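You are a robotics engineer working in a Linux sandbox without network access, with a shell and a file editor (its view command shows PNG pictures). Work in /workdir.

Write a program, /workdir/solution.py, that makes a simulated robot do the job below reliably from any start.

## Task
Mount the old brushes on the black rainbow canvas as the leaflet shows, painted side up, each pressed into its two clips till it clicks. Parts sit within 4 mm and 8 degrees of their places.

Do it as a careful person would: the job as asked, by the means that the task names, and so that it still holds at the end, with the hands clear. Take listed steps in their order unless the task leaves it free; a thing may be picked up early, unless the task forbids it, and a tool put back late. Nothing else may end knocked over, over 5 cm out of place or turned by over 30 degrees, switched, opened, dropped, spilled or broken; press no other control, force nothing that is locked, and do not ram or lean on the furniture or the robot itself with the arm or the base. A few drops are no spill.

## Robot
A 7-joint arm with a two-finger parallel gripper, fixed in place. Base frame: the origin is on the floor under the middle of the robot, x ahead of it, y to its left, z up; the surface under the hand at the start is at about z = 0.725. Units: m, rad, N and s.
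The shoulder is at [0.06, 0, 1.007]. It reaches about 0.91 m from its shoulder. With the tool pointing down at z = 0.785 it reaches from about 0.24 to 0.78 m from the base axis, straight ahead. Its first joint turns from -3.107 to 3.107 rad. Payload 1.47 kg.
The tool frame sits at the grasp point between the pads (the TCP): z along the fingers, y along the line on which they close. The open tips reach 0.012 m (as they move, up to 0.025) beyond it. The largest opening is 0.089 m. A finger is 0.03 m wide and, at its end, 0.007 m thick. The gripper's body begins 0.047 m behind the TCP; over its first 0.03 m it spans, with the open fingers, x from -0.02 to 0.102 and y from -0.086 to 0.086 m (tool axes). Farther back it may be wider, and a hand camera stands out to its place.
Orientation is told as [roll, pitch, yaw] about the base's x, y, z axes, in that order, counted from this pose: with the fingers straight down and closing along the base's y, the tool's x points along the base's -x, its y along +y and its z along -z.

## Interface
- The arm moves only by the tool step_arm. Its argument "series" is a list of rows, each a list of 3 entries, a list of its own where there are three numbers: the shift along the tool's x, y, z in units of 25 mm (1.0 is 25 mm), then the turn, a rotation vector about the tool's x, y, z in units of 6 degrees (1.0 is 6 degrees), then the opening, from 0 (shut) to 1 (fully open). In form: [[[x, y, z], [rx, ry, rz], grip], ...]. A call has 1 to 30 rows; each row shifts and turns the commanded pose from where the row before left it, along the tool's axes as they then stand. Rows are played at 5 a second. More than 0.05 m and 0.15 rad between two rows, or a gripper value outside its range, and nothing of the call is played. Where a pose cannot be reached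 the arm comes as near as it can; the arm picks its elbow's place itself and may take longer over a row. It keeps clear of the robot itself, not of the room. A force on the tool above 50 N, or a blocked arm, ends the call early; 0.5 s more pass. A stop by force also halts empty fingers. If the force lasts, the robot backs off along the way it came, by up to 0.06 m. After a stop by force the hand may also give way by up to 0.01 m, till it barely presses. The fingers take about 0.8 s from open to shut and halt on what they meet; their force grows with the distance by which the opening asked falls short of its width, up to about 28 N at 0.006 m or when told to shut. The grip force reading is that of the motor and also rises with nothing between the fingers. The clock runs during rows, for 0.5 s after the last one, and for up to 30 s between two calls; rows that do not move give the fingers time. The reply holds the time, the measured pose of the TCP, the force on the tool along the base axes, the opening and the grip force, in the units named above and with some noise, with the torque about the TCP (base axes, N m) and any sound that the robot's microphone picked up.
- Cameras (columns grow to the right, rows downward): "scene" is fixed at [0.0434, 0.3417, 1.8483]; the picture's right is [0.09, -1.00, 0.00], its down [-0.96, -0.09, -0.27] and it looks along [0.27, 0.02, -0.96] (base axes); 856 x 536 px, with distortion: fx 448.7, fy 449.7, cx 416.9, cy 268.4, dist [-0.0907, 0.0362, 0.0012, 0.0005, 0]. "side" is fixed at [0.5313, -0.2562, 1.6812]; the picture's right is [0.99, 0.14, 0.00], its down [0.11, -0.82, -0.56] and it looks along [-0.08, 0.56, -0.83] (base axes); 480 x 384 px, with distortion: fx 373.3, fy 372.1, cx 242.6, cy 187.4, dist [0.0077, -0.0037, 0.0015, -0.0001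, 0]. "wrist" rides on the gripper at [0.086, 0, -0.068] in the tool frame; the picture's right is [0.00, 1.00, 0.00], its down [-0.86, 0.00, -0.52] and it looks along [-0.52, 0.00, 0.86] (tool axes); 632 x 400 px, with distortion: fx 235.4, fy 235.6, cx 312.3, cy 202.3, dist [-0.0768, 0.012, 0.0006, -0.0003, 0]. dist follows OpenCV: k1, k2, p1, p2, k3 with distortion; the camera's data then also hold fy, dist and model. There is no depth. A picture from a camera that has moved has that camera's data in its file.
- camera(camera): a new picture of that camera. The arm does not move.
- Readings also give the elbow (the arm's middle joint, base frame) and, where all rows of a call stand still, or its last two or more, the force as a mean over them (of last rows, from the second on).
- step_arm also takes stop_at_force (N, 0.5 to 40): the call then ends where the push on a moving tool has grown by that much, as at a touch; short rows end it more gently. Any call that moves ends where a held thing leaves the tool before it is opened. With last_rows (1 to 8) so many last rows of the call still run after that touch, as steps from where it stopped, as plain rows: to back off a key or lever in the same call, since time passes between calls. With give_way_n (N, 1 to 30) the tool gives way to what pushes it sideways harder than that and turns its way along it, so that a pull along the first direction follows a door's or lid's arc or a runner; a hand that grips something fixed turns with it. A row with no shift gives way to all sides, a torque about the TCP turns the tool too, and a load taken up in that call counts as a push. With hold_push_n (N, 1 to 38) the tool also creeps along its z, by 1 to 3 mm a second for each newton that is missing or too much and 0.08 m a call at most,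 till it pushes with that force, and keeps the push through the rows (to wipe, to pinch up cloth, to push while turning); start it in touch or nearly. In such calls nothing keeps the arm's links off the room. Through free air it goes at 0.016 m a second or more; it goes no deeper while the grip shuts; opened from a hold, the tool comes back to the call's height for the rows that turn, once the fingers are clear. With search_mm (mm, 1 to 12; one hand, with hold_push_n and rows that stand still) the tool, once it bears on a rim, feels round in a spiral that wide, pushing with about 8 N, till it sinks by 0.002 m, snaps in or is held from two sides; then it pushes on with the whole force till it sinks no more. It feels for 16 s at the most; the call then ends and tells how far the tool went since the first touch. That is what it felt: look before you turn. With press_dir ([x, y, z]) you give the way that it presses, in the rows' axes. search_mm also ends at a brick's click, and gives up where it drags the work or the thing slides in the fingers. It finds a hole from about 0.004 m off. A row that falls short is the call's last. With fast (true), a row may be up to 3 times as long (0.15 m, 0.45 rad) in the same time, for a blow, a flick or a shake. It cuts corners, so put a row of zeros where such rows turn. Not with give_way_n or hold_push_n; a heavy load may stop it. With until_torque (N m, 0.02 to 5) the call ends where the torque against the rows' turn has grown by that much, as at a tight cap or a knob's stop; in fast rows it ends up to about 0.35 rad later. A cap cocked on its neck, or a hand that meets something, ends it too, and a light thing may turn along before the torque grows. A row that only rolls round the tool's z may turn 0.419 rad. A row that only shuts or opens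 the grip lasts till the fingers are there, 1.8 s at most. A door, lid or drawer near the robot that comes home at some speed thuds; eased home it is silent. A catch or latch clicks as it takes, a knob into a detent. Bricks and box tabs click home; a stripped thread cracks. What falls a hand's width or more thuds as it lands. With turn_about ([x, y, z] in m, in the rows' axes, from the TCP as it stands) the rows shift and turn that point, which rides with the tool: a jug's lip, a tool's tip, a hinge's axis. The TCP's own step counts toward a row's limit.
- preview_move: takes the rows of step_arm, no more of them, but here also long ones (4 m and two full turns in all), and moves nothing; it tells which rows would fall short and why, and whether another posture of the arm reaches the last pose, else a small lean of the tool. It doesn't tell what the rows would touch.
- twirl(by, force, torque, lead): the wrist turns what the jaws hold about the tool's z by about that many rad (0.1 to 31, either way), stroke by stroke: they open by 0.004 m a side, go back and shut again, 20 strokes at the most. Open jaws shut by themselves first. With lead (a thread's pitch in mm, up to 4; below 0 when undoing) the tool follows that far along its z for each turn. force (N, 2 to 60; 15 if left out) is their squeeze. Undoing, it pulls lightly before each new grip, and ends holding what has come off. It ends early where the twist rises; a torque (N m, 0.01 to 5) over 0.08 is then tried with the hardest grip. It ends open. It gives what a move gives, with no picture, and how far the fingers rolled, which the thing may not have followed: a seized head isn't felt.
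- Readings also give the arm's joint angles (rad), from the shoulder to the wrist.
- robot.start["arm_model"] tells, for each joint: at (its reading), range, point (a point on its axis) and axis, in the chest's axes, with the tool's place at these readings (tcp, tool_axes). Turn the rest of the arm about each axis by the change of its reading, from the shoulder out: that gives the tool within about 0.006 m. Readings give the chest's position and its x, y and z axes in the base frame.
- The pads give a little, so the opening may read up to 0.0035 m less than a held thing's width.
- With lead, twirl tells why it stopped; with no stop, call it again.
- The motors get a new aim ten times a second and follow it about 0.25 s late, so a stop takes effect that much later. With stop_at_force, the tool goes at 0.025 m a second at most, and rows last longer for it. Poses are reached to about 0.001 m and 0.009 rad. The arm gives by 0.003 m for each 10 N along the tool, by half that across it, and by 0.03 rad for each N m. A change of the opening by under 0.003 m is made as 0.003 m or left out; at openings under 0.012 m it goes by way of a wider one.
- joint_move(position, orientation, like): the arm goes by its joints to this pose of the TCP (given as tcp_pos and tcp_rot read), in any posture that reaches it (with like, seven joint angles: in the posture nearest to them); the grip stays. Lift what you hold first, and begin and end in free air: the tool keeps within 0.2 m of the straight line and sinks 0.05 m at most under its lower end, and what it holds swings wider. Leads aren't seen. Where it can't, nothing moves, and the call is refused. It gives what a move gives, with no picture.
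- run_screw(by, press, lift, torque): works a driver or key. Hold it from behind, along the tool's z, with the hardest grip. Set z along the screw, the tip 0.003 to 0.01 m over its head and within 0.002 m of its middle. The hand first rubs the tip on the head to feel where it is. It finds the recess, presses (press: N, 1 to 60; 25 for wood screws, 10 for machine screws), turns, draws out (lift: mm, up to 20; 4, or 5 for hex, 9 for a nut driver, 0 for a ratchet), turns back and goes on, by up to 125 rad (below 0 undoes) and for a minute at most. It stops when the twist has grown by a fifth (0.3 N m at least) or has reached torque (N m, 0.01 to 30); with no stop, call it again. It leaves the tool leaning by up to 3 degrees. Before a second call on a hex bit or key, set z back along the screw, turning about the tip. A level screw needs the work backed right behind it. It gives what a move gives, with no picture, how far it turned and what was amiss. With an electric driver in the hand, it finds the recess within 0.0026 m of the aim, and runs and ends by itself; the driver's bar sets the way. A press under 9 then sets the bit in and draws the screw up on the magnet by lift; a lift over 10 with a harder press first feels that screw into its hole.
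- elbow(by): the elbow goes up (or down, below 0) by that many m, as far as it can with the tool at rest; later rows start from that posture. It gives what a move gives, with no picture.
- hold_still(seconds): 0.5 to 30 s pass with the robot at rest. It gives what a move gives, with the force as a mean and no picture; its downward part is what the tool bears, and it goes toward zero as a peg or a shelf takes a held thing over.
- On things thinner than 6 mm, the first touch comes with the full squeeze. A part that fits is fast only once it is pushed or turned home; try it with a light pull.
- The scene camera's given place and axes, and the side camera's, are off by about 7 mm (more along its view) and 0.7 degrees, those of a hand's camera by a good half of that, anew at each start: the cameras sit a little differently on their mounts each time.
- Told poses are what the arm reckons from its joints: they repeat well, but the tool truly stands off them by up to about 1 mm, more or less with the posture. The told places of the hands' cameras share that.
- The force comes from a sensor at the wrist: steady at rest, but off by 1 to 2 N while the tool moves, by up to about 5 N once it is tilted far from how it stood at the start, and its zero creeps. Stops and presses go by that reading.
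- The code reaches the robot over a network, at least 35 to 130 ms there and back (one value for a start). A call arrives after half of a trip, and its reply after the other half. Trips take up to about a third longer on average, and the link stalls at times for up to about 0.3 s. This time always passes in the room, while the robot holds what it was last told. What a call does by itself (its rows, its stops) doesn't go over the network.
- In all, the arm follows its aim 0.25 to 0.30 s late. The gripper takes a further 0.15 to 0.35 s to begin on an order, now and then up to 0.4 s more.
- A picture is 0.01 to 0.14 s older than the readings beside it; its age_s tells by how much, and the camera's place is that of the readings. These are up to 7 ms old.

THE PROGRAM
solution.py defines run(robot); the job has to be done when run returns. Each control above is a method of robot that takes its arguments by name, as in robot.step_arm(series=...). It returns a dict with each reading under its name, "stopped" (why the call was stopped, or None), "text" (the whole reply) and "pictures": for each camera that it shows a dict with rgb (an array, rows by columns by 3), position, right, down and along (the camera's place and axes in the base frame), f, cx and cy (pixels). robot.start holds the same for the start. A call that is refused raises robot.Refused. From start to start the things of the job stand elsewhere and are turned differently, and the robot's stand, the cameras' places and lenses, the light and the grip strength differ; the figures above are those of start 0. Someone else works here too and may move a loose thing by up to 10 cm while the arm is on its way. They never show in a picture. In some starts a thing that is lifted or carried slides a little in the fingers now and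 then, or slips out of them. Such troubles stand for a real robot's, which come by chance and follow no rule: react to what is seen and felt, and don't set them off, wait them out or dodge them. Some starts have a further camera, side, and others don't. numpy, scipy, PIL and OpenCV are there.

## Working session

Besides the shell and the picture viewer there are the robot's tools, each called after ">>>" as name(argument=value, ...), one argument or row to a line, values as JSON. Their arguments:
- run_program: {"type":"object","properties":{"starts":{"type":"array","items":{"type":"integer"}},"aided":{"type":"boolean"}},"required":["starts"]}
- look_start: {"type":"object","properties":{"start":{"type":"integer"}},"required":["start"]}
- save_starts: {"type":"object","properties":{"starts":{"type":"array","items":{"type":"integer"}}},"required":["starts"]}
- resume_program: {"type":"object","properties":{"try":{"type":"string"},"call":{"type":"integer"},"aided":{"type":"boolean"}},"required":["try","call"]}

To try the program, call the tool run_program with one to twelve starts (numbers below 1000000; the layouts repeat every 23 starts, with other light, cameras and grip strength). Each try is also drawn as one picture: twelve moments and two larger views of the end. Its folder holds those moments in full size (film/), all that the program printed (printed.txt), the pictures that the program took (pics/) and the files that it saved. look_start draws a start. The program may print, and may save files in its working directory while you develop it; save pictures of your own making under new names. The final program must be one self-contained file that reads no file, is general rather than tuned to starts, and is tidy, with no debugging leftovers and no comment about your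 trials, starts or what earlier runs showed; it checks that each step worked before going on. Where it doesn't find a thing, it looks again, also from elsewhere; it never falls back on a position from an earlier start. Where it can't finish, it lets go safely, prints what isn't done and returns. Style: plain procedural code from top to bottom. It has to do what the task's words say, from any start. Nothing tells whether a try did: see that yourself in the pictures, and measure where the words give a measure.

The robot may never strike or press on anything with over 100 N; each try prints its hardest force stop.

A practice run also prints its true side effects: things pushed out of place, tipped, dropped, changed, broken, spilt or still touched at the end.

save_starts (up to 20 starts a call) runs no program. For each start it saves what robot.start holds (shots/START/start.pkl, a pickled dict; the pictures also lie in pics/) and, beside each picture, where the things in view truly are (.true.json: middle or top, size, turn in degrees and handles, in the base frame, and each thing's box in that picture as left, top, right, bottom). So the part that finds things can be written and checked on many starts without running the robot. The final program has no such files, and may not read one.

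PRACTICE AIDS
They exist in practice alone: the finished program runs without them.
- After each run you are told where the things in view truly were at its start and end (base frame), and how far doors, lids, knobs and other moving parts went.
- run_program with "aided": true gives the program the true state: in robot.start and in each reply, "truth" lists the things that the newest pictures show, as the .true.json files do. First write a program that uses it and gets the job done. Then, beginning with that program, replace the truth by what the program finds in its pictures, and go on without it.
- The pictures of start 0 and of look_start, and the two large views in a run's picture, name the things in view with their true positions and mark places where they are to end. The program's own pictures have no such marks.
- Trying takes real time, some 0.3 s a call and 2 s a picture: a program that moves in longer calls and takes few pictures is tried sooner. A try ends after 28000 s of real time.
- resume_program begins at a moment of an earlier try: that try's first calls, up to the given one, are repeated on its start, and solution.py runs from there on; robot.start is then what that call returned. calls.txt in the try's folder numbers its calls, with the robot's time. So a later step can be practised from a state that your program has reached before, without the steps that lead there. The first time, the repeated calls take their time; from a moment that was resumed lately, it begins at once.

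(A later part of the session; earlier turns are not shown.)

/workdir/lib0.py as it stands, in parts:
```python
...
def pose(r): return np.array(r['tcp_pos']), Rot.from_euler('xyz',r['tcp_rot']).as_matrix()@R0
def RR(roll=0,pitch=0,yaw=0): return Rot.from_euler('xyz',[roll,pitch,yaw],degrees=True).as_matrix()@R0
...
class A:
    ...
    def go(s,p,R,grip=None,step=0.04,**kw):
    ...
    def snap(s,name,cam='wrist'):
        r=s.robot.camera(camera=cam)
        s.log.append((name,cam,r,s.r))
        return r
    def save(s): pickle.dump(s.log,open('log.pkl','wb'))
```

View /tmp/m1.png

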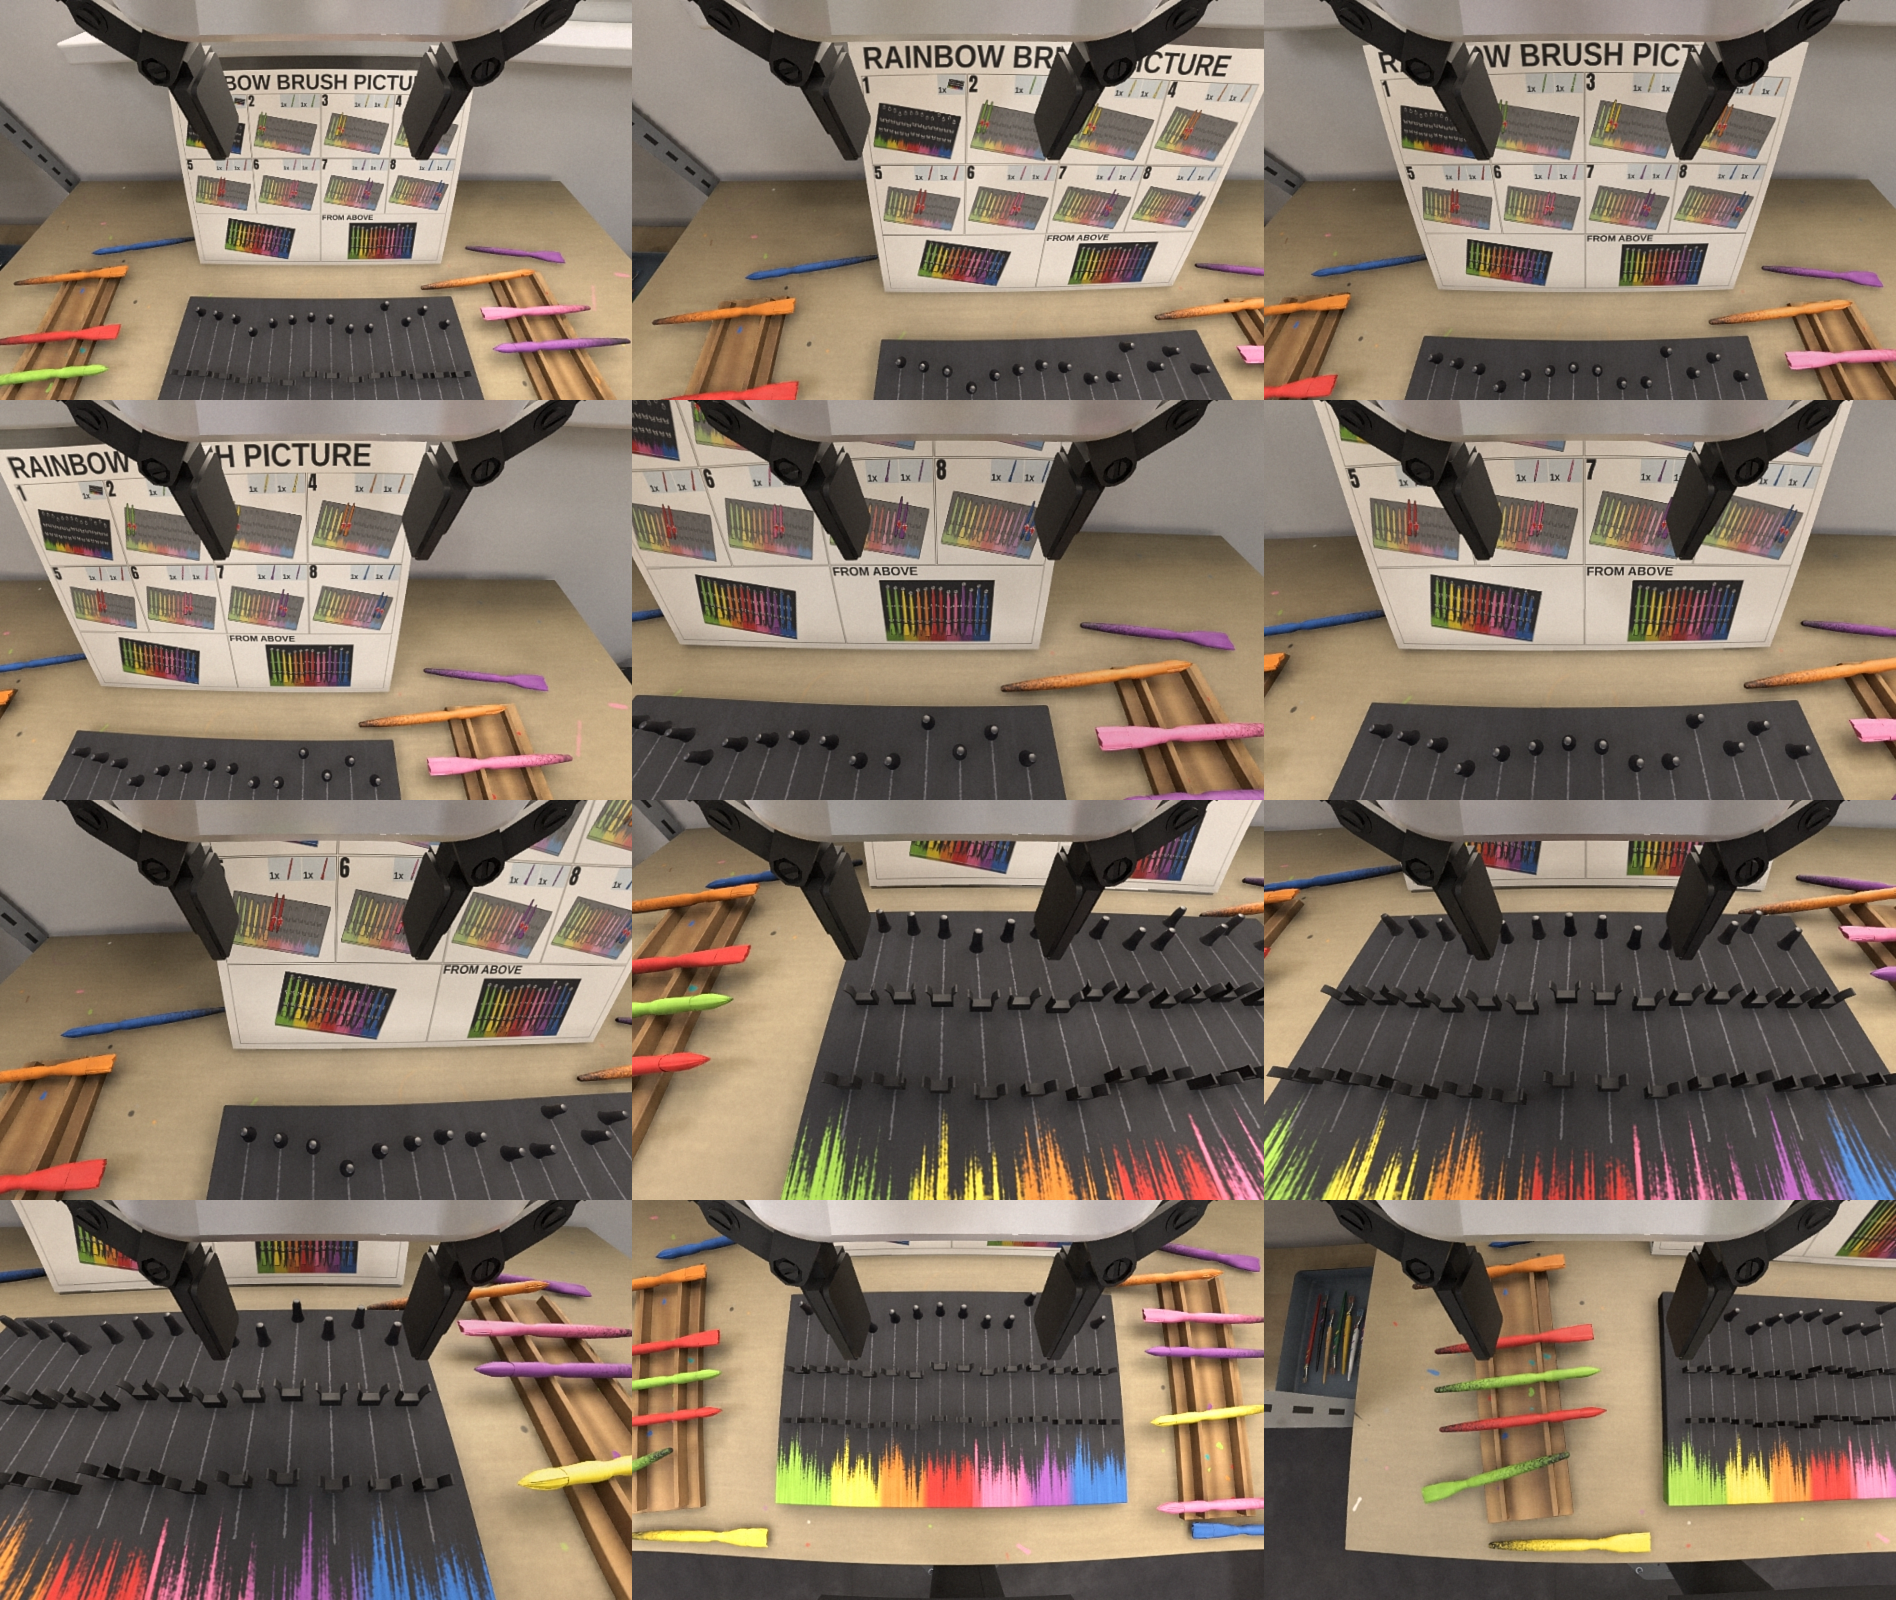

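View /workdir/runs/003_start22/film.png

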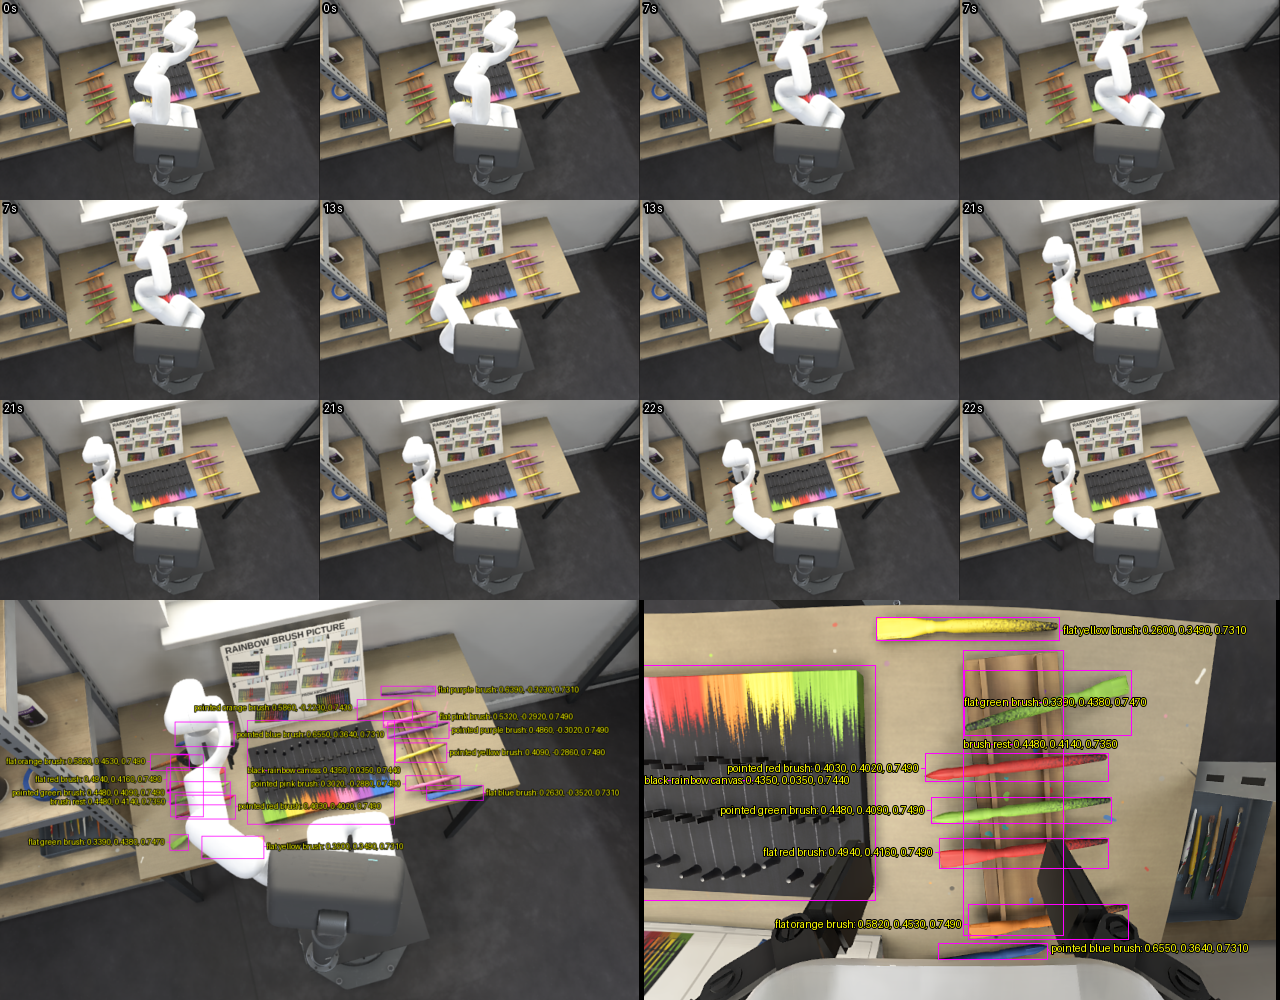

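```bash
cd /workdir; cat > ex2.py <<'EOF'
def look(a,cam,R,name):
    p=np.array(cam)-R@np.array([.086,0,-.068])
    a.go(p,R); r=a.snap(name); return r
def run(robot):
    a=A(robot)
    # leaflet close-ups
    for y in (-0.06,0.14):
        look(a,[0.50,y,0.92],RR(0,-25,0),'a')
        look(a,[0.535,y,0.86],RR(0,-35,0),'a')
    a.go([0.5,0.035,1.0],RR(0,0,0))
    for y in (0.19,0.085,-0.02,-0.12):
        look(a,[0.585,y,0.975],RR(0,-40,0),'b')
    for y in (-0.12,-0.02,0.085,0.19):
        look(a,[0.625,y,1.03],RR(0,-40,0),'b')
    a.go([0.5,0.035,1.05],RR(0,0,0))
    a.save()
EOF
cat lib0.py ex2.py > solution.py; python3 -c "
import pickle
L=pickle.load(open('runs/003_start22/log.pkl','rb'))
print(L[0][2]['truth'], L[0][2]['taken'])
"
```

```text
[{'name': 'black rainbow canvas', 'centre': [0.435, 0.035, 0.744], 'size': [0.406, 0.254, 0.038], 'yaw': -90.0, 'tilt': 0, 'foot_top_z': [0.725, 0.763]}, {'name': 'flat green brush', 'centre': [0.339, 0.438, 0.747], 'size': [0.02, 0.195, 0.012], 'yaw': -162.0, 'tilt': 13, 'foot_top_z': [0.72, 0.774]}, {'name': 'pointed green brush', 'centre': [0.448, 0.409, 0.749], 'size': [0.012, 0.194, 0.012], 'yaw': 7.0, 'tilt': 0, 'foot_top_z': [0.743, 0.755]}, {'name': 'flat yellow brush', 'centre': [0.26, 0.349, 0.731], 'size': [0.022, 0.188, 0.012], 'yaw': 2.0, 'tilt': 0, 'foot_top_z': [0.725, 0.737]}, {'name': 'pointed yellow brush', 'centre': [0.409, -0.286, 0.749], 'size': [0.012, 0.18, 0.012], 'yaw': -174.0, 'tilt': 1, 'foot_top_z': [0.743, 0.755]}, {'name': 'pointed orange brush', 'centre': [0.586, -0.223, 0.743], 'size': [0.012, 0.19, 0.012], 'yaw': 3.0, 'tilt': 9, 'foot_top_z': [0.722, 0.764]}, {'name': 'flat orange brush', 'centre': [0.582, 0.453, 0.749], 'size': [0.019, 0.194, 0.012], 'yaw': 9.0, 'tilt': 0, 'foot_top_z': [0.743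, 0.755]}, {'name': 'flat red brush', 'centre': [0.494, 0.416, 0.749], 'size': [0.02, 0.188, 0.012], 'yaw': 7.0, 'tilt': 0, 'foot_top_z': [0.743, 0.755]}, {'name': 'pointed red brush', 'centre': [0.403, 0.402, 0.749], 'size': [0.012, 0.191, 0.012], 'yaw': 7.0, 'tilt': 0, 'foot_top_z': [0.743, 0.755]}, {'name': 'flat pink brush', 'centre': [0.532, -0.292, 0.749], 'size': [0.018, 0.179, 0.012], 'yaw': 180.0, 'tilt': 0, 'foot_top_z': [0.743, 0.755]}, {'name': 'pointed pink brush', 'centre': [0.302, -0.288, 0.749], 'size': [0.012, 0.179, 0.012], 'yaw': 180.0, 'tilt': 0, 'foot_top_z': [0.743, 0.755]}, {'name': 'pointed purple brush', 'centre': [0.486, -0.302, 0.749], 'size': [0.012, 0.207, 0.012], 'yaw': 180.0, 'tilt': 0, 'foot_top_z': [0.743, 0.755]}, {'name': 'flat purple brush', 'centre': [0.639, -0.323, 0.731], 'size': [0.023, 0.184, 0.012], 'yaw': -8.0, 'tilt': 0, 'foot_top_z': [0.725, 0.737]}, {'name': 'pointed blue brush', 'centre': [0.655, 0.364, 0.731], 'size': [0.012, 0.203, 0.012], 'yaw': -169.0, 'tilt': 0, 'foot_top_z': [0.725, 0.737]}, {'name': 'flat blue brush', 'centre': [0.263, -0.352, 0.731], 'size': [0.019, 0.18, 0.012], 'yaw': 178.0, 'tilt': 0, 'foot_top_z': [0.725, 0.737]}, {'name': 'brush picture leaflet', 'centre': [0.719, 0.035, 0.858], 'size': [0.42, 0.193, 0.265], 'yaw': -90.0, 'tilt': 0, 'foot_top_z': [0.725, 0.99]}] 
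```

```bash
cd /workdir; cat > ex2.py <<'EOF'
def look(a,cam,R,name):
    p=np.array(cam)-R@np.array([.086,0,-.068])
    a.go(p,R); r=a.snap(name); return r
def run(robot):
    a=A(robot)
    look(a,[0.50,0.0,1.0],RR(0,-40,0),'a')
    for y in (0.14,-0.07): look(a,[0.561,y,0.951],RR(0,-40,0),'b')
    for y in (-0.07,0.14): look(a,[0.534,y,0.876],RR(0,-40,0),'b')
    for y in (0.14,-0.07): look(a,[0.515,y,0.82],RR(0,-35,0),'b')
    a.go([0.45,0.035,1.0],RR(0,0,0))
    a.r=robot.joint_move(position=[0.42,0.035,1.0],orientation=[0,0,np.pi],like=[0,0,0,1.9,0,1.3,0])
    print(a.r['text'])
    a.snap('c')
    for y in (0.15,0.035,-0.08):
        a.go([0.42,y,0.80],RR(0,0,180)); a.snap('d')
    a.go([0.42,0.035,0.82],RR(0,0,180),grip=0.); a.snap('d'); print(a.r['text'])
    a.go([0.42,0.035,0.82],RR(0,0,180),grip=0.2); a.snap('d'); print(a.r['text'])
    a.go([0.42,0.035,0.85],RR(0,0,180),grip=1)
    a.go([0.42,-0.15,0.85],RR(0,0,90),grip=1);a.snap('e')
    a.go([0.42,-0.13,0.79],RR(0,0,90),grip=1);a.snap('e')
    a.go([0.42,-0.13,0.9],RR(0,0,90),grip=1)
    a.save()
EOF
cat lib0.py ex2.py > solution.py
```

```text
(no output)
```

>>> run_program(
  starts=[22],
)

```text
start 22: the program ran to its end; ended at 33 s after 33 calls; force stops 0; side effects: none; picture: runs/004_start22/film.png
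truly, at the start (base frame, m): black rainbow canvas middle [0.435, 0.035, 0.744], turned -90.0 degrees; flat green brush middle [0.339, 0.438, 0.747], turned -162.0 degrees; pointed green brush middle [0.448, 0.409, 0.749], turned 7.0 degrees; flat yellow brush middle [0.26, 0.349, 0.731], turned 2.0 degrees; pointed yellow brush middle [0.409, -0.286, 0.749], turned -174.0 degrees; pointed orange brush middle [0.586, -0.223, 0.743], turned 3.0 degrees; flat orange brush middle [0.582, 0.453, 0.749], turned 9.0 degrees; flat red brush middle [0.494, 0.416, 0.749], turned 7.0 degrees; pointed red brush middle [0.403, 0.402, 0.749], turned 7.0 degrees; flat pink brush middle [0.532, -0.292, 0.749], turned 180.0 degrees; pointed pink brush middle [0.302, -0.288, 0.749], turned 180.0 degrees; pointed purple brush middle [0.486, -0.302, 0.749], turned 180.0 degrees; flat purple brush middle [0.639, -0.323, 0.731], turned -8.0 degrees; pointed blue brush middle [0.655, 0.364, 0.731], turned -169.0 degrees; flat blue brush middle [0.263, -0.352, 0.731], turned 178.0 degrees; brush picture leaflet middle [0.719, 0.035, 0.858], turned -90.0 degrees
truly, at the end (base frame, m): black rainbow canvas middle [0.435, 0.035, 0.744], turned -90.0 degrees; flat green brush middle [0.339, 0.438, 0.747], turned -162.0 degrees; pointed green brush middle [0.448, 0.409, 0.749], turned 7.0 degrees; flat yellow brush middle [0.26, 0.349, 0.731], turned 2.0 degrees; pointed yellow brush middle [0.409, -0.286, 0.749], turned -174.0 degrees; pointed orange brush middle [0.586, -0.223, 0.743], turned 3.0 degrees; flat orange brush middle [0.582, 0.453, 0.749], turned 9.0 degrees; flat red brush middle [0.494, 0.416, 0.749], turned 7.0 degrees; pointed red brush middle [0.403, 0.402, 0.749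], turned 7.0 degrees; flat pink brush middle [0.532, -0.292, 0.749], turned 180.0 degrees; pointed pink brush middle [0.302, -0.288, 0.749], turned 180.0 degrees; pointed purple brush middle [0.486, -0.302, 0.749], turned 180.0 degrees; flat purple brush middle [0.639, -0.323, 0.731], turned -8.0 degrees; pointed blue brush middle [0.655, 0.364, 0.731], turned -169.0 degrees; flat blue brush middle [0.263, -0.352, 0.731], turned 178.0 degrees; brush rest middle [0.44, -0.3, 0.735], turned -90.0 degrees
, -3.14]
ft_force: [0.0, 0.1, -0.3]
moment: [-0.02, 0.0, 0.01]
gripper_width: 0.0889
grip_force: 0.1
joint angles: [0.07, -0.387, 0.026, 2.328, 0.005, 1.201, 0.091]
elbow: [-0.002, -0.0028, 1.2979]
chest position: [0.0, 0.0001, 1.0069]
chest axes: [[1.0, 0.0, 0.0], [0.0, 1.0, 0.0], [0.0, 0.0, 1.0]]
go [0.42 0.15 0.8 ] err [0.2 1.7 0.7] [ 0.2294  0.1716 -0.1489] None [0.4, -0.2, -0.2] 0.0889 [0.182, 0.054, 0.213, 2.531, -0.012, 0.56, 0.407] []
go [0.42  0.035 0.8  ] err [-0.1 -0.5 -0.4] [ 0.2295 -0.3436  0.0919] None [-0.2, 0.3, 0.0] 0.0889 [0.03, -0.031, 0.066, 2.639, 0.01, 0.527, 0.086] []
go [ 0.42 -0.08  0.8 ] err [ 0.2 -0.2  0.9] [-0.0002  0.2865  0.0913] None [0.2, -0.2, -0.1] 0.0889 [-0.122, -0.009, -0.096, 2.604, -0.003, 0.552, -0.216] []
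go [0.42  0.035 0.82 ] err [ 0.3  0.3 -0.4] [-0.     -0.0573 -0.0913] None [0.3, -0.2, -0.2] 0.0 [0.03, -0.089, 0.07, 2.623, 0.01, 0.606, 0.093] []
t: 24.9
tcp_pos: [0.4203, 0.0353, 0.8196]
tcp_rot: [0.0, 0.001, 3.14]
ft_force: [0.3, -0.2, -0.2]
moment: [0.03, 0.03, 0.0]
gripper_width: 0.0
grip_force: 22.8
joint angles: [0.03, -0.089, 0.07, 2.623, 0.01, 0.606, 0.093]
elbow: [0.086, 0.0041, 1.3032]
joints allow a turn about the tool's z of: [2.967, -3.142]
chest position: [0.0, 0.0001, 1.0069]
chest axes: [[1.0, 0.0, 0.0], [0.0, 1.0, 0.0], [0.0, 0.0, 1.0]]
go [0.42  0.035 0.82 ] err [ 0.1 -0.4 -0.2] [-0.     -0.0573 -0.0913] None [0.3, 0.0, -0.1] 0.018 [0.028, -0.089, 0.068, 2.623, 0.01, 0.606, 0.091] []
t: 26.3
tcp_pos: [0.4201, 0.0346, 0.8198]
tcp_rot: [0.0, 0.001, 3.14]
ft_force: [0.3, 0.0, -0.1]
moment: [0.0, 0.04, 0.0]
gripper_width: 0.018
grip_force: 0.0
joint angles: [0.028, -0.089, 0.068, 2.623, 0.01, 0.606, 0.091]
elbow: [0.0859, 0.0043, 1.3042]
joints allow a turn about the tool's z of: [2.967, -3.142]
chest position: [0.0, 0.0001, 1.0069]
chest axes: [[1.0, 0.0, 0.0], [0.0, 1.0, 0.0], [0.0, 0.0, 1.0]]
go [0.42  0.035 0.85 ] err [-0.3  0.3  0.2] [-0.1147 -0.0571 -0.2059] None [-0.1, 0.2, 0.1] 0.0889 [0.031, -0.171, 0.068, 2.597, 0.014, 0.714, 0.091] []
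go [ 0.42 -0.15  0.85] err [ 1.3 -0.4  0.3] [-0.1151  0.2863  0.1833] None [0.8, 0.0, 0.0] 0.0889 [-0.311, -0.072, -0.082, 2.491, -0.014, 0.726, 1.185] []
go [ 0.42 -0.13  0.79] err [0.5 0.2 0.3] [-0.1721  0.1143  0.1834] None [0.3, 0.1, 0.1] 0.0889 [-0.284, 0.061, -0.059, 2.562, -0.002, 0.518, 1.225] []
go [ 0.42 -0.13  0.9 ] err [-1.7  0.  -0.1] [ 0.1707 -0.4016 -0.3327] None [0.2, -0.3, -0.3] 0.0889 [-0.288, -0.211, -0.061, 2.471, -0.01, 0.874, 1.234] []
```

```bash
cd /workdir; cat > mont.py <<'EOF'
import sys,pickle,cv2,numpy as np
def mont(ims,cols,out='/tmp/m1.png'):
    h=max(i.shape[0] for i in ims);w=max(i.shape[1] for i in ims)
    W=np.zeros((h*((len(ims)+cols-1)//cols),w*cols,3),np.uint8)
    for k,i in enumerate(ims):
        if i.ndim==2: i=np.dstack([i]*3)
        W[(k//cols)*h:(k//cols)*h+i.shape[0],(k%cols)*w:(k%cols)*w+i.shape[1]]=i
    cv2.imwrite(out,W[...,::-1])
def up(i,s): return cv2.resize(np.ascontiguousarray(i),None,fx=s,fy=s,interpolation=cv2.INTER_CUBIC)
def gam(i,g=0.5): return (255*(i/255.)**g).astype(np.uint8)
EOF
python3 -c "
from mont import *
L=pickle.load(open('runs/004_start22/log.pkl','rb'))
I=[l[2]['pictures']['wrist']['rgb'] for l in L]
mont([up(I[k][::-1,::-1][100:330,110:530],2.2) for k in (1,2,4,3,5,6)],2)
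mont([up(gam(I[k]),1.5) for k in range(7,15)],2,'/tmp/m2.png')
"
```

```text
(no output)
```

View /tmp/m1.png

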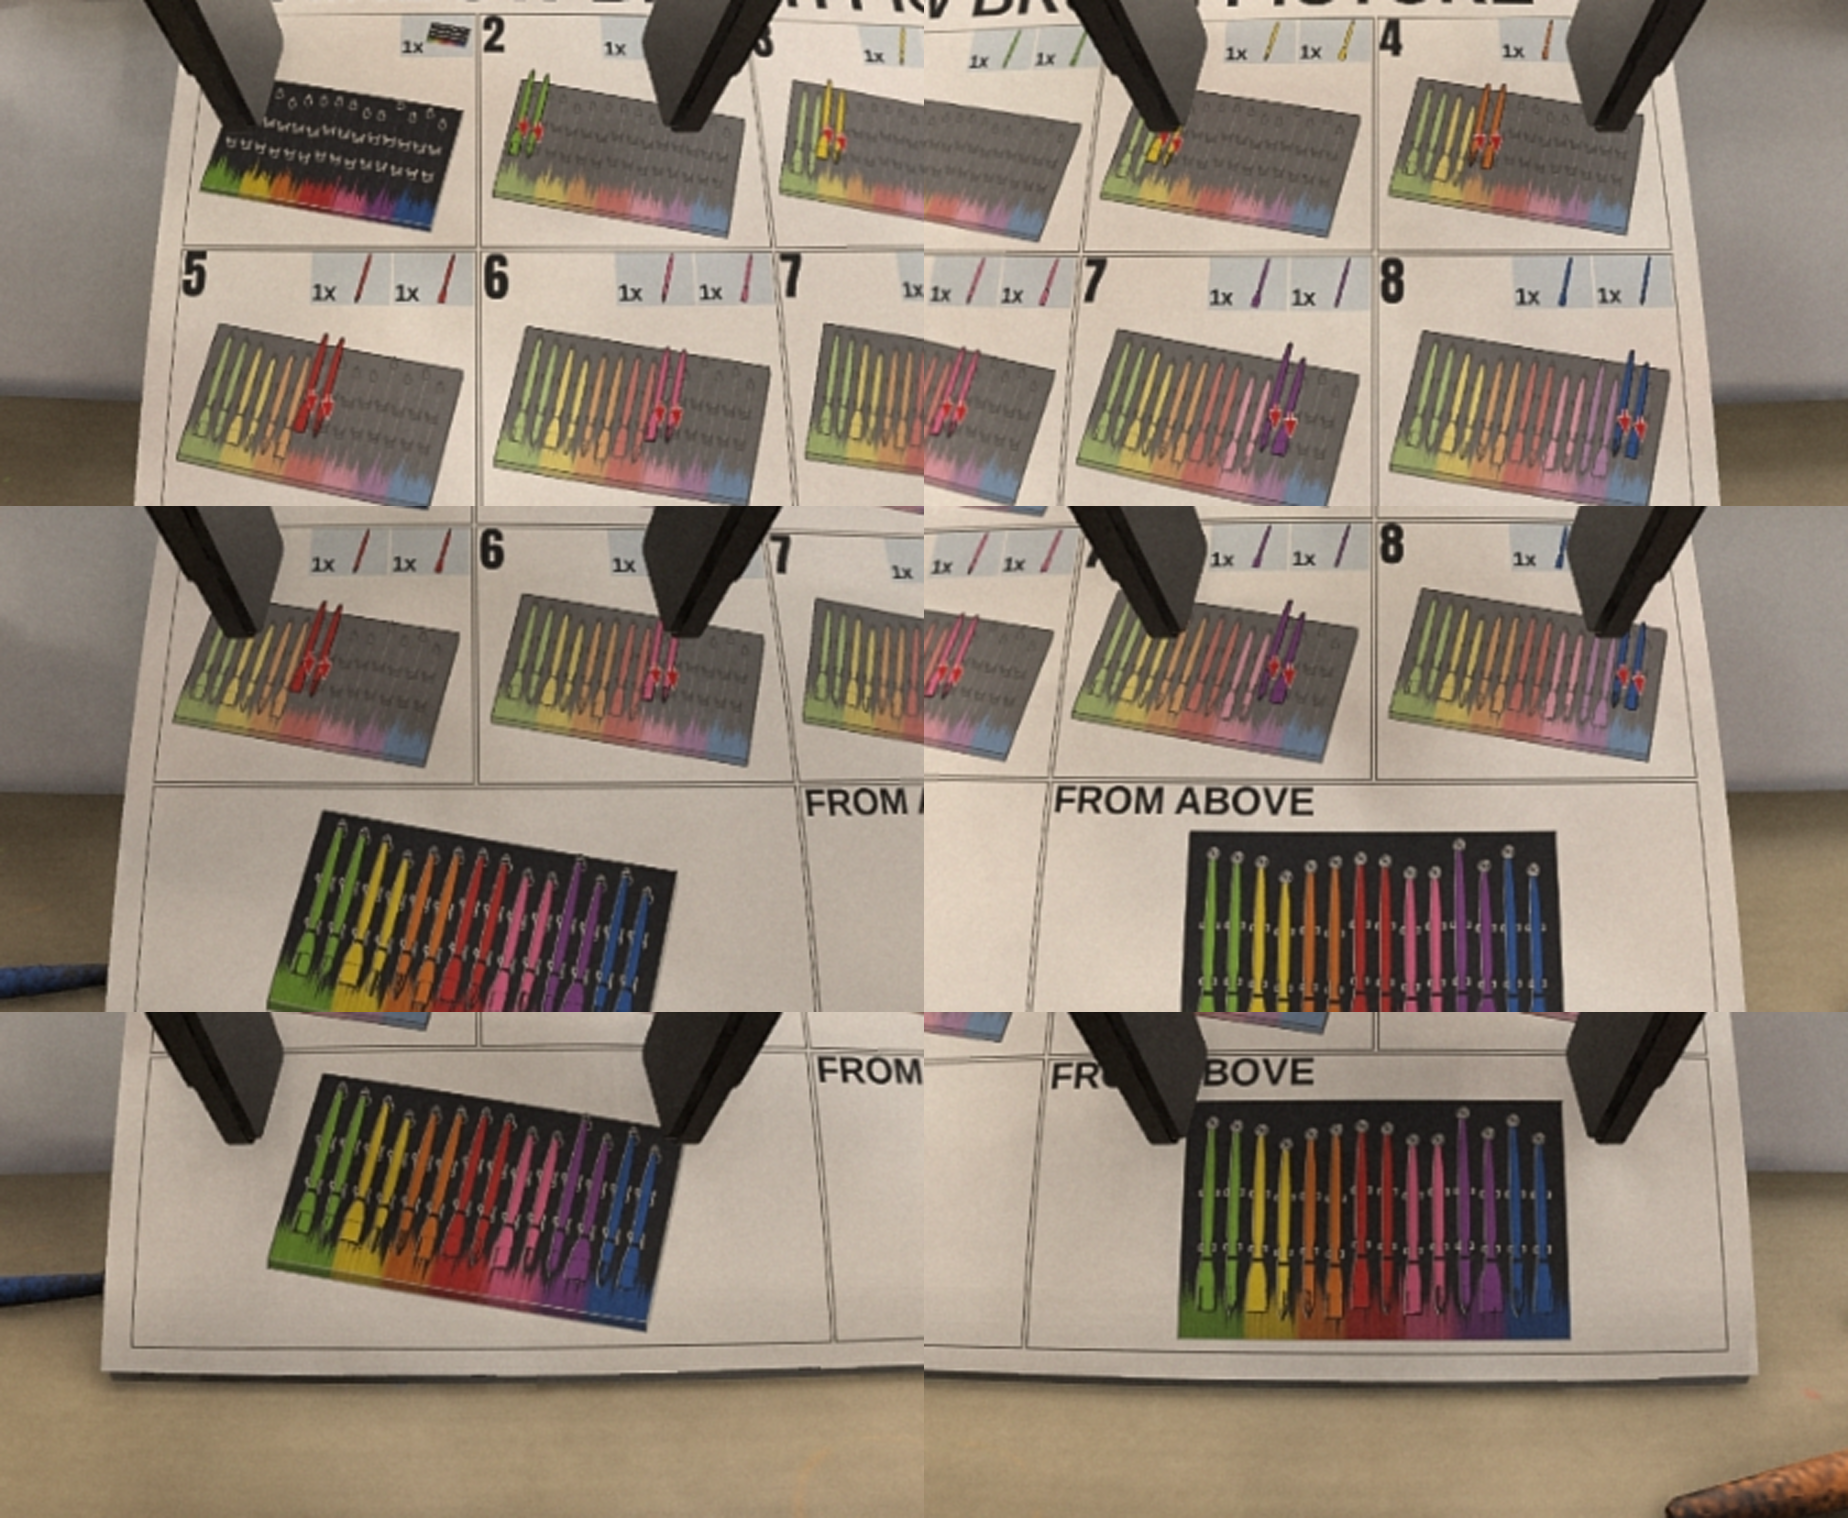

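View /tmp/m2.png

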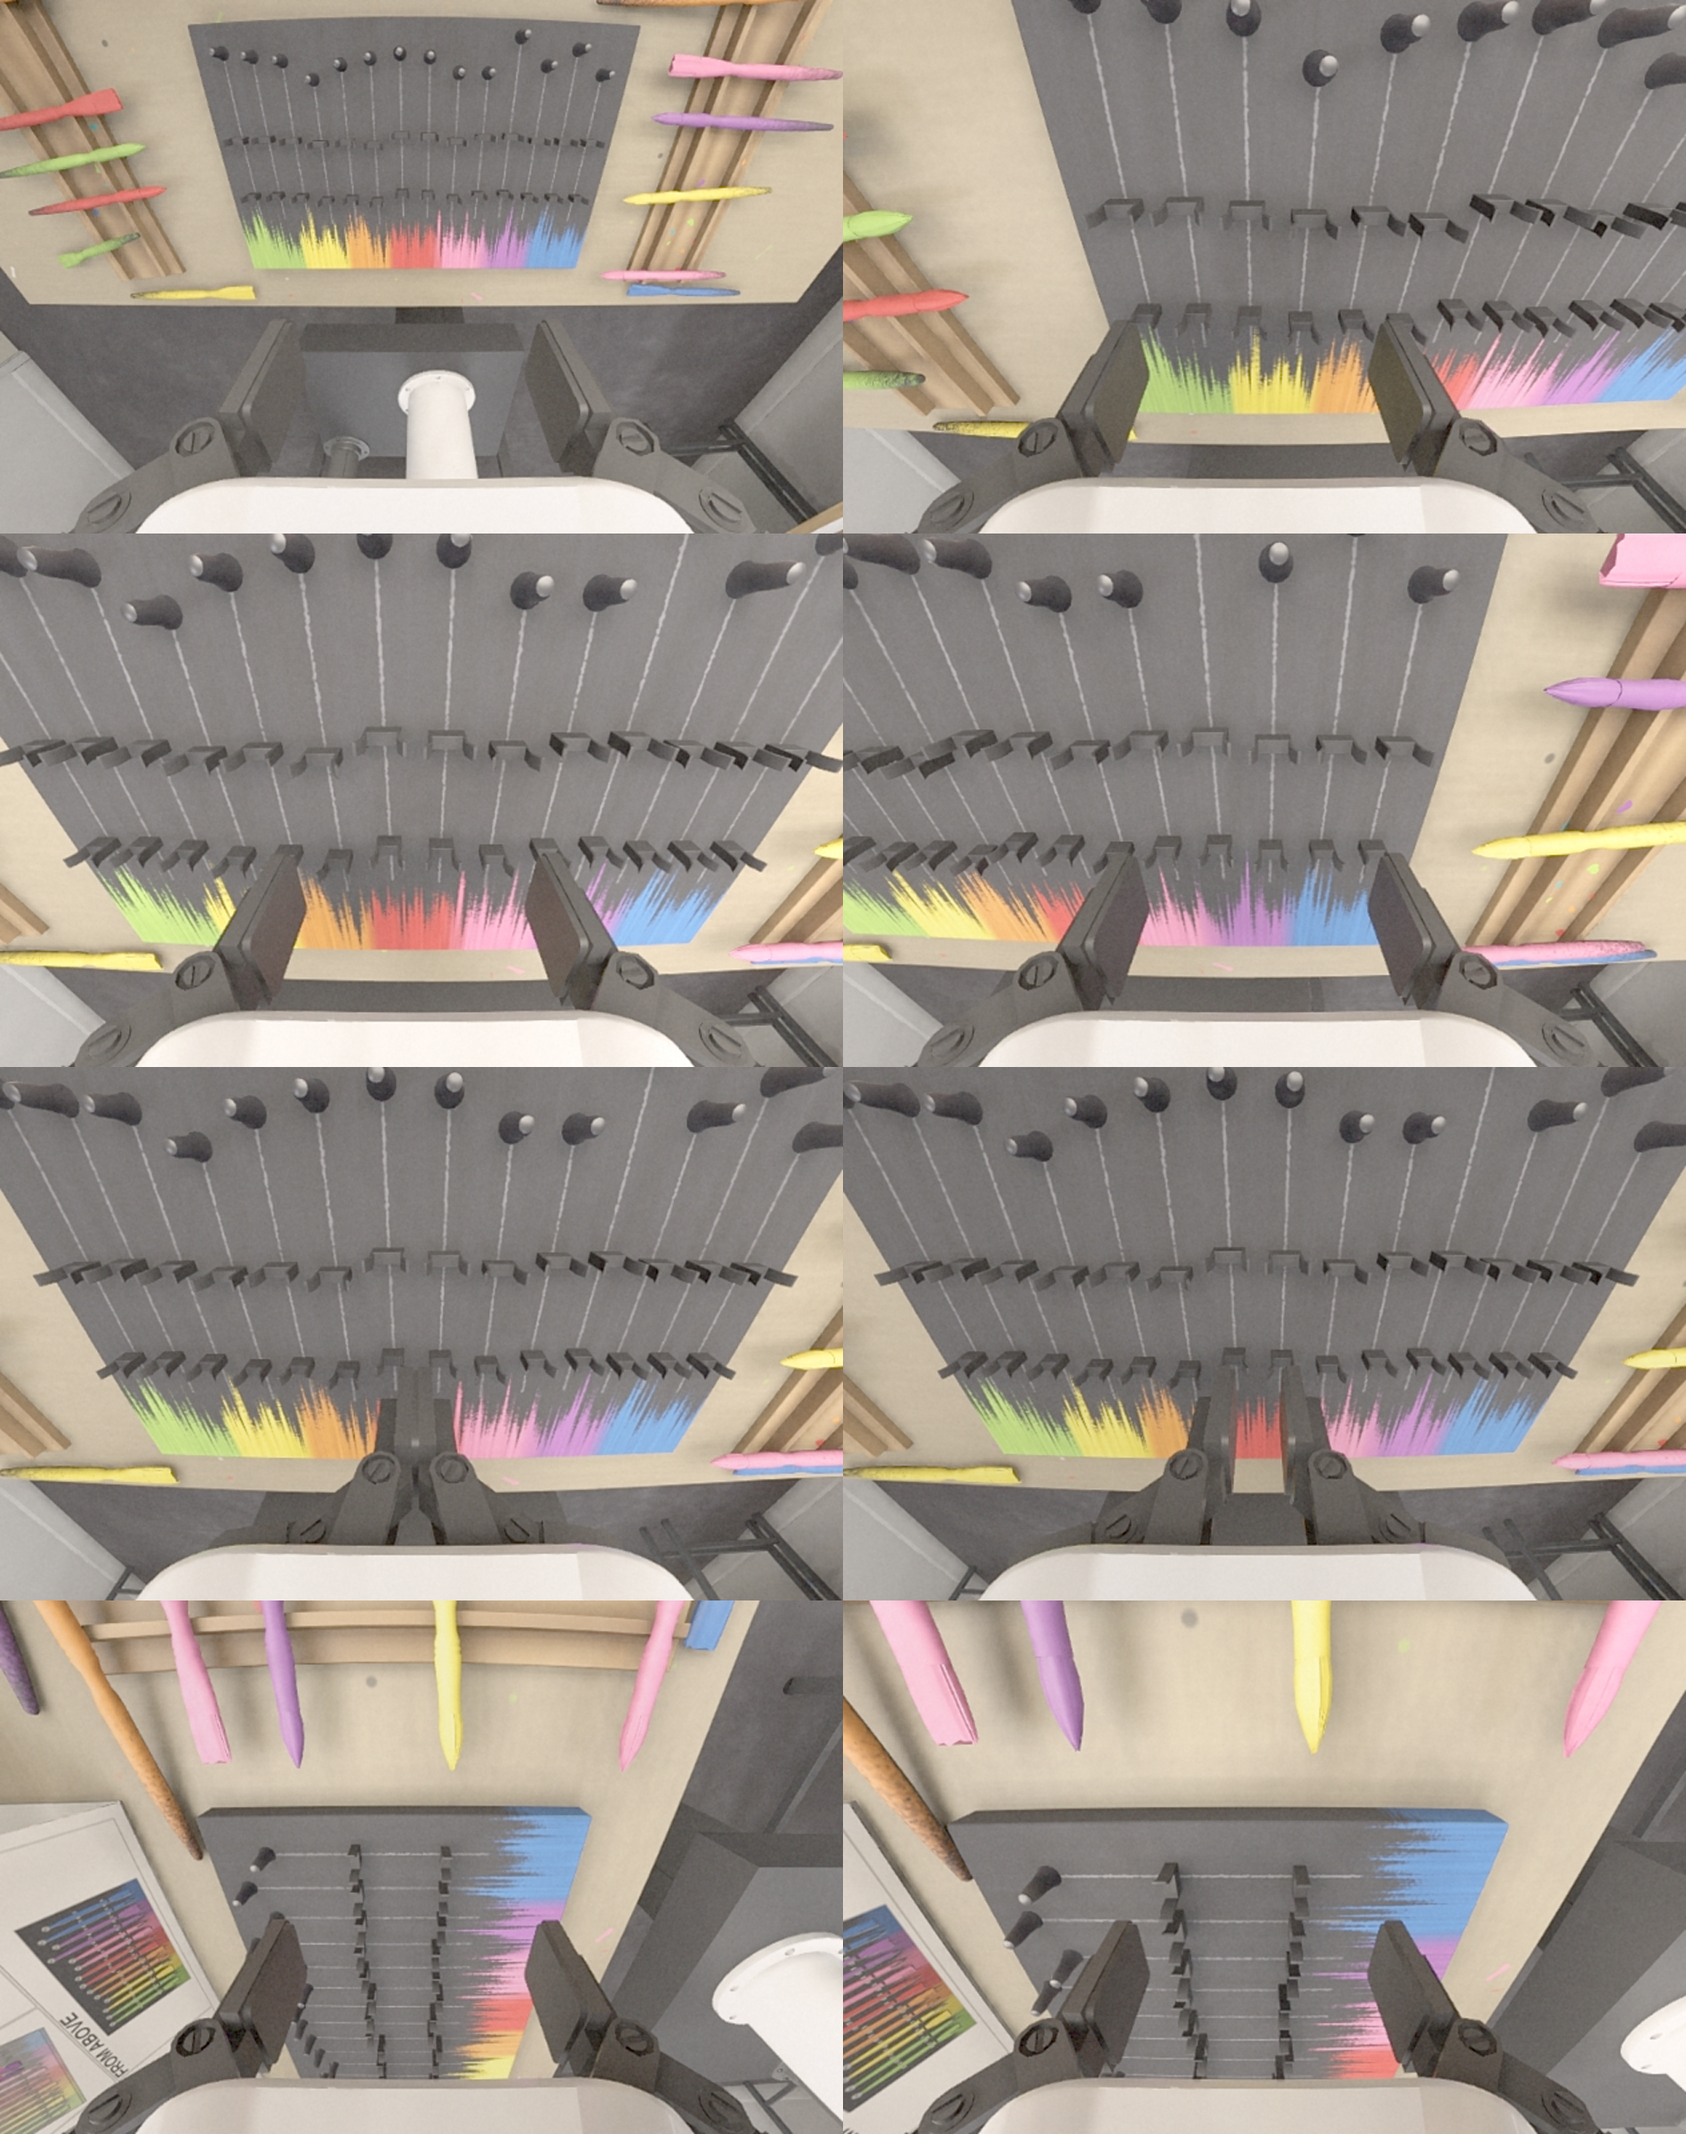

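```bash
cd /workdir; cat > geo.py <<'EOF'
from lib0 import *
from mont import *
from scipy.optimize import least_squares
def camRT(p,d=None):
    R=np.array([p['right'],p['down'],p['along']]).T; t=np.array(p['position'],float)
    U,_,V=np.linalg.svd(R);R=U@V
    if d is not None:
        t=t+R@d[:3]; R=R@Rot.from_rotvec(d[3:6]).as_matrix()
    return R,t
def proj(p,X,d=None):
    R,t=camRT(p,d); c=(np.asarray(X)-t)@R
    x=c[...,0]/c[...,2];y=c[...,1]/c[...,2];k1,k2,p1,p2,k3=p['dist'];r2=x*x+y*y
    k=1+k1*r2+k2*r2*r2
    return np.stack([p['f']*(x*k+2*p1*x*y+p2*(r2+2*x*x))+p['cx'],p['fy']*(y*k+p1*(r2+2*y*y)+2*p2*x*y)+p['cy']],-1)
def rays(p,uv,d=None):
    K=np.array([[p['f'],0,p['cx']],[0,p['fy'],p['cy']],[0,0,1]])
    n=cv2.undistortPointsIter(np.asarray(uv,float).reshape(-1,1,2),K,np.array(p['dist'],float),None,None,(3,50,1e-9)).reshape(-1,2)
    R,t=camRT(p,d); v=np.c_[n,np.ones(len(n))]@R.T
    return t,v/np.linalg.norm(v,axis=1,keepdims=True)
def ortho(p,o,ex,ey,nx,ny,d=None,interp=cv2.INTER_CUBIC):
    X=np.array(o)+np.arange(nx)[None,:,None]*np.array(ex)+np.arange(ny)[:,None,None]*np.array(ey)
    uv=proj(p,X,d).astype(np.float32)
    R,t=camRT(p,d); c=(X-t)@R
    uv[(c[...,2]<0.45*np.hypot(c[...,0],c[...,1]))]=-10
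    return cv2.remap(p['rgb'],uv[...,0],uv[...,1],interp)
EOF
python3 -c "
from geo import *
L=pickle.load(open('runs/004_start22/log.pkl','rb'))+pickle.load(open('runs/003_start22/log.pkl','rb'))
for l in L:
    p=l[2]['pictures']['wrist'];q,Q=pose(l[3]);R,t=camRT(p)
    print(Q.T@(t-q)*1000,np.degrees(Rot.from_matrix(Q.T@R).as_euler('zxy')),p['age_s'])
"
```

```text
[ 86.6539   1.288  -67.0984] [ 89.931    0.0104 -31.1875] 0.028
[ 87.1702   0.5249 -67.2326] [ 89.9808  -0.0334 -31.1867] 0.04
[ 86.9434   0.3901 -67.216 ] [ 89.9655   0.1354 -31.0933] 0.047
[ 86.7709   0.2996 -66.7869] [ 89.9512   0.0877 -31.0907] 0.025
[ 87.2306   1.0641 -67.1775] [ 89.9466   0.0475 -31.127 ] 0.043
[ 86.7116   0.7418 -67.2241] [ 89.9805   0.0427 -31.0189] 0.031
[ 86.6596   0.4485 -67.5104] [ 89.9397   0.1195 -31.1483] 0.029
[ 86.502   -0.8252 -67.405 ] [ 90.0506   0.0049 -31.0977] 0.042
[ 86.299   -0.7913 -66.7566] [ 90.0207  -0.0703 -31.2088] 0.03
[ 87.0054  -1.0304 -67.0756] [ 90.1115  -0.0063 -31.1913] 0.027
[ 86.7664  -0.5613 -67.1347] [ 90.1435   0.0019 -31.148 ] 0.028
[ 86.7667  -0.7381 -67.7133] [ 90.1184   0.0112 -31.1134] 0.033
[ 86.6667  -0.5379 -67.4134] [ 90.1237   0.0184 -31.106 ] 0.04
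[ 85.6356   0.1096 -67.1292] [ 90.0365   0.0415 -31.0971] 0.036
[ 85.5027   0.0076 -67.1439] [ 90.0402  -0.0091 -31.0435] 0.028
[ 86.4275   0.8656 -67.189 ] [ 89.9721   0.0319 -31.1194] 0.03
[ 86.6728   0.6343 -67.1684] [ 90.0461   0.0792 -31.1071] 0.04
[ 86.3924   0.1187 -66.944 ] [ 90.0611   0.149  -31.0806] 0.027
[ 86.3981   0.8497 -67.0626] [ 90.0716   0.0605 -31.1389] 0.048
[ 86.6971   0.7502 -67.0885] [ 90.0721   0.0388 -31.1642] 0.025
[ 86.3526   0.6395 -67.2254] [ 89.9736   0.0587 -31.0419] 0.031
[ 86.5577   1.0194 -67.2463] [ 89.996   -0.012  -31.0995] 0.022
[ 86.1673   0.8648 -67.0524] [ 90.03     0.1212 -31.0855] 0.045
[ 86.4974   0.8669 -67.1984] [ 90.0229   0.1321 -31.1284] 0.046
[ 86.6395   0.482  -67.4319] [ 89.9568   0.0349 -31.1   ] 0.023
[ 86.1624   1.0269 -67.7029] [ 89.9702   0.0046 -31.0729] 0.022
[ 85.9586   0.8458 -67.0719] [ 90.0702   0.045  -31.164 ] 0.024
[ 86.3486   1.0047 -66.9135] [ 89.9834   0.0663 -31.0863] 0.047
```

```bash
cd /workdir; cat > ba0.py <<'EOF'
from geo import *
L=pickle.load(open('runs/004_start22/log.pkl','rb'))+pickle.load(open('runs/003_start22/log.pkl','rb'))
P=[l[2]['pictures']['wrist'] for l in L]
# planar matching on ortho views of canvas top
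zc=0.743
sift=cv2.SIFT_create(contrastThreshold=0.02)
F=[]
s=0.0005
for p in P:
    o=ortho(p,[0.6,0.26,zc],[0,-s,0],[-s,0,0],900,660)
    g=cv2.cvtColor(gam(o),cv2.COLOR_RGB2GRAY)
    k,d=sift.detectAndCompute(g,cv2.erode((g>0).astype(np.uint8),np.ones((15,15))))
    xy=np.array([q.pt for q in k]).reshape(-1,2)
    X=np.c_[0.6-s*xy[:,1],0.26-s*xy[:,0],np.full(len(xy),zc)]
    F.append((X,proj(p,X),d))
mont([gam(ortho(P[i],[0.6,0.26,zc],[0,-s,0],[-s,0,0],900,660)) for i in (7,9,25,23)],2)
M=[]
for i in range(len(P)):
    for j in range(i):
        if len(F[i][0])<10 or len(F[j][0])<10: continue
        if np.linalg.norm(P[i]['position']-P[j]['position'])<0.02: continue
        m=cv2.BFMatcher().knnMatch(F[i][2],F[j][2],k=2)
        for a,b in m:
            if a.distance<0.7*b.distance and np.linalg.norm(F[i][0][a.queryIdx]-F[j][0][a.trainIdx])<0.02:
                X=F[i][0][a.queryIdx]
                if abs(X[1]-0.035)<0.19 and 0.315<X[0]<0.37: M.append((i,j,*F[i][1][a.queryIdx],*F[j][1][a.trainIdx]))
M=np.array(M);print(len(M))
def onplane(p,uv,d,z):
    t,v=rays(p,uv,d); return t+v*((z-t[2])/v[:,2])[:,None]
def res(x):
    A=np.zeros((len(M),3));B=A.copy()
    for i,p in enumerate(P):
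        k=M[:,0]==i
        if k.any():A[k]=onplane(p,M[k,2:4],x,x[6])
        k=M[:,1]==i
        if k.any():B[k]=onplane(p,M[k,4:6],x,x[6])
    return (A-B)[:,:2].ravel()*1000
r=least_squares(res,[0,0,0,0,0,0,zc],loss='cauchy',f_scale=0.4,x_scale=0.001)
print(r.x[:3]*1000,np.degrees(r.x[3:6]),r.x[6],np.median(abs(r.fun)))
print(np.sqrt(np.diag(np.linalg.inv(r.jac.T@r.jac)))*0.5*1000)
np.save('d22.npy',r.x)
EOF
python3 ba0.py
```

```text
5313
[ 1.1762  3.084  -8.4398] [-0.1087  0.0142  0.0184] 0.7432782090129645 0.22969843721847363
[0.022  0.052  0.0717 0.1352 0.074  0.0607 0.0774]
```

```bash
cd /workdir; cat > ortho0.py <<'EOF'
from geo import *
L=pickle.load(open('runs/004_start22/log.pkl','rb'))+pickle.load(open('runs/003_start22/log.pkl','rb'))
P=[l[2]['pictures']['wrist'] for l in L]
d=np.load('d22.npy'); s=0.00025
O=[ortho(p,[0.575,0.25,d[6]],[0,-s,0],[-s,0,0],1720,1120,d) for p in P]
S=np.array([O[i] for i in (7,8,9,10,22,23,24,25)]).astype(np.float32)
S[S.sum(-1)==0]=np.nan
med=np.nan_to_num(np.nanmedian(S,0)).astype(np.uint8)
cv2.imwrite('/tmp/m1.png',gam(med)[...,::-1]); np.save('/tmp/med.npy',med)
EOF
python3 ortho0.py 2>/dev/null
```

```text
(no output)
```

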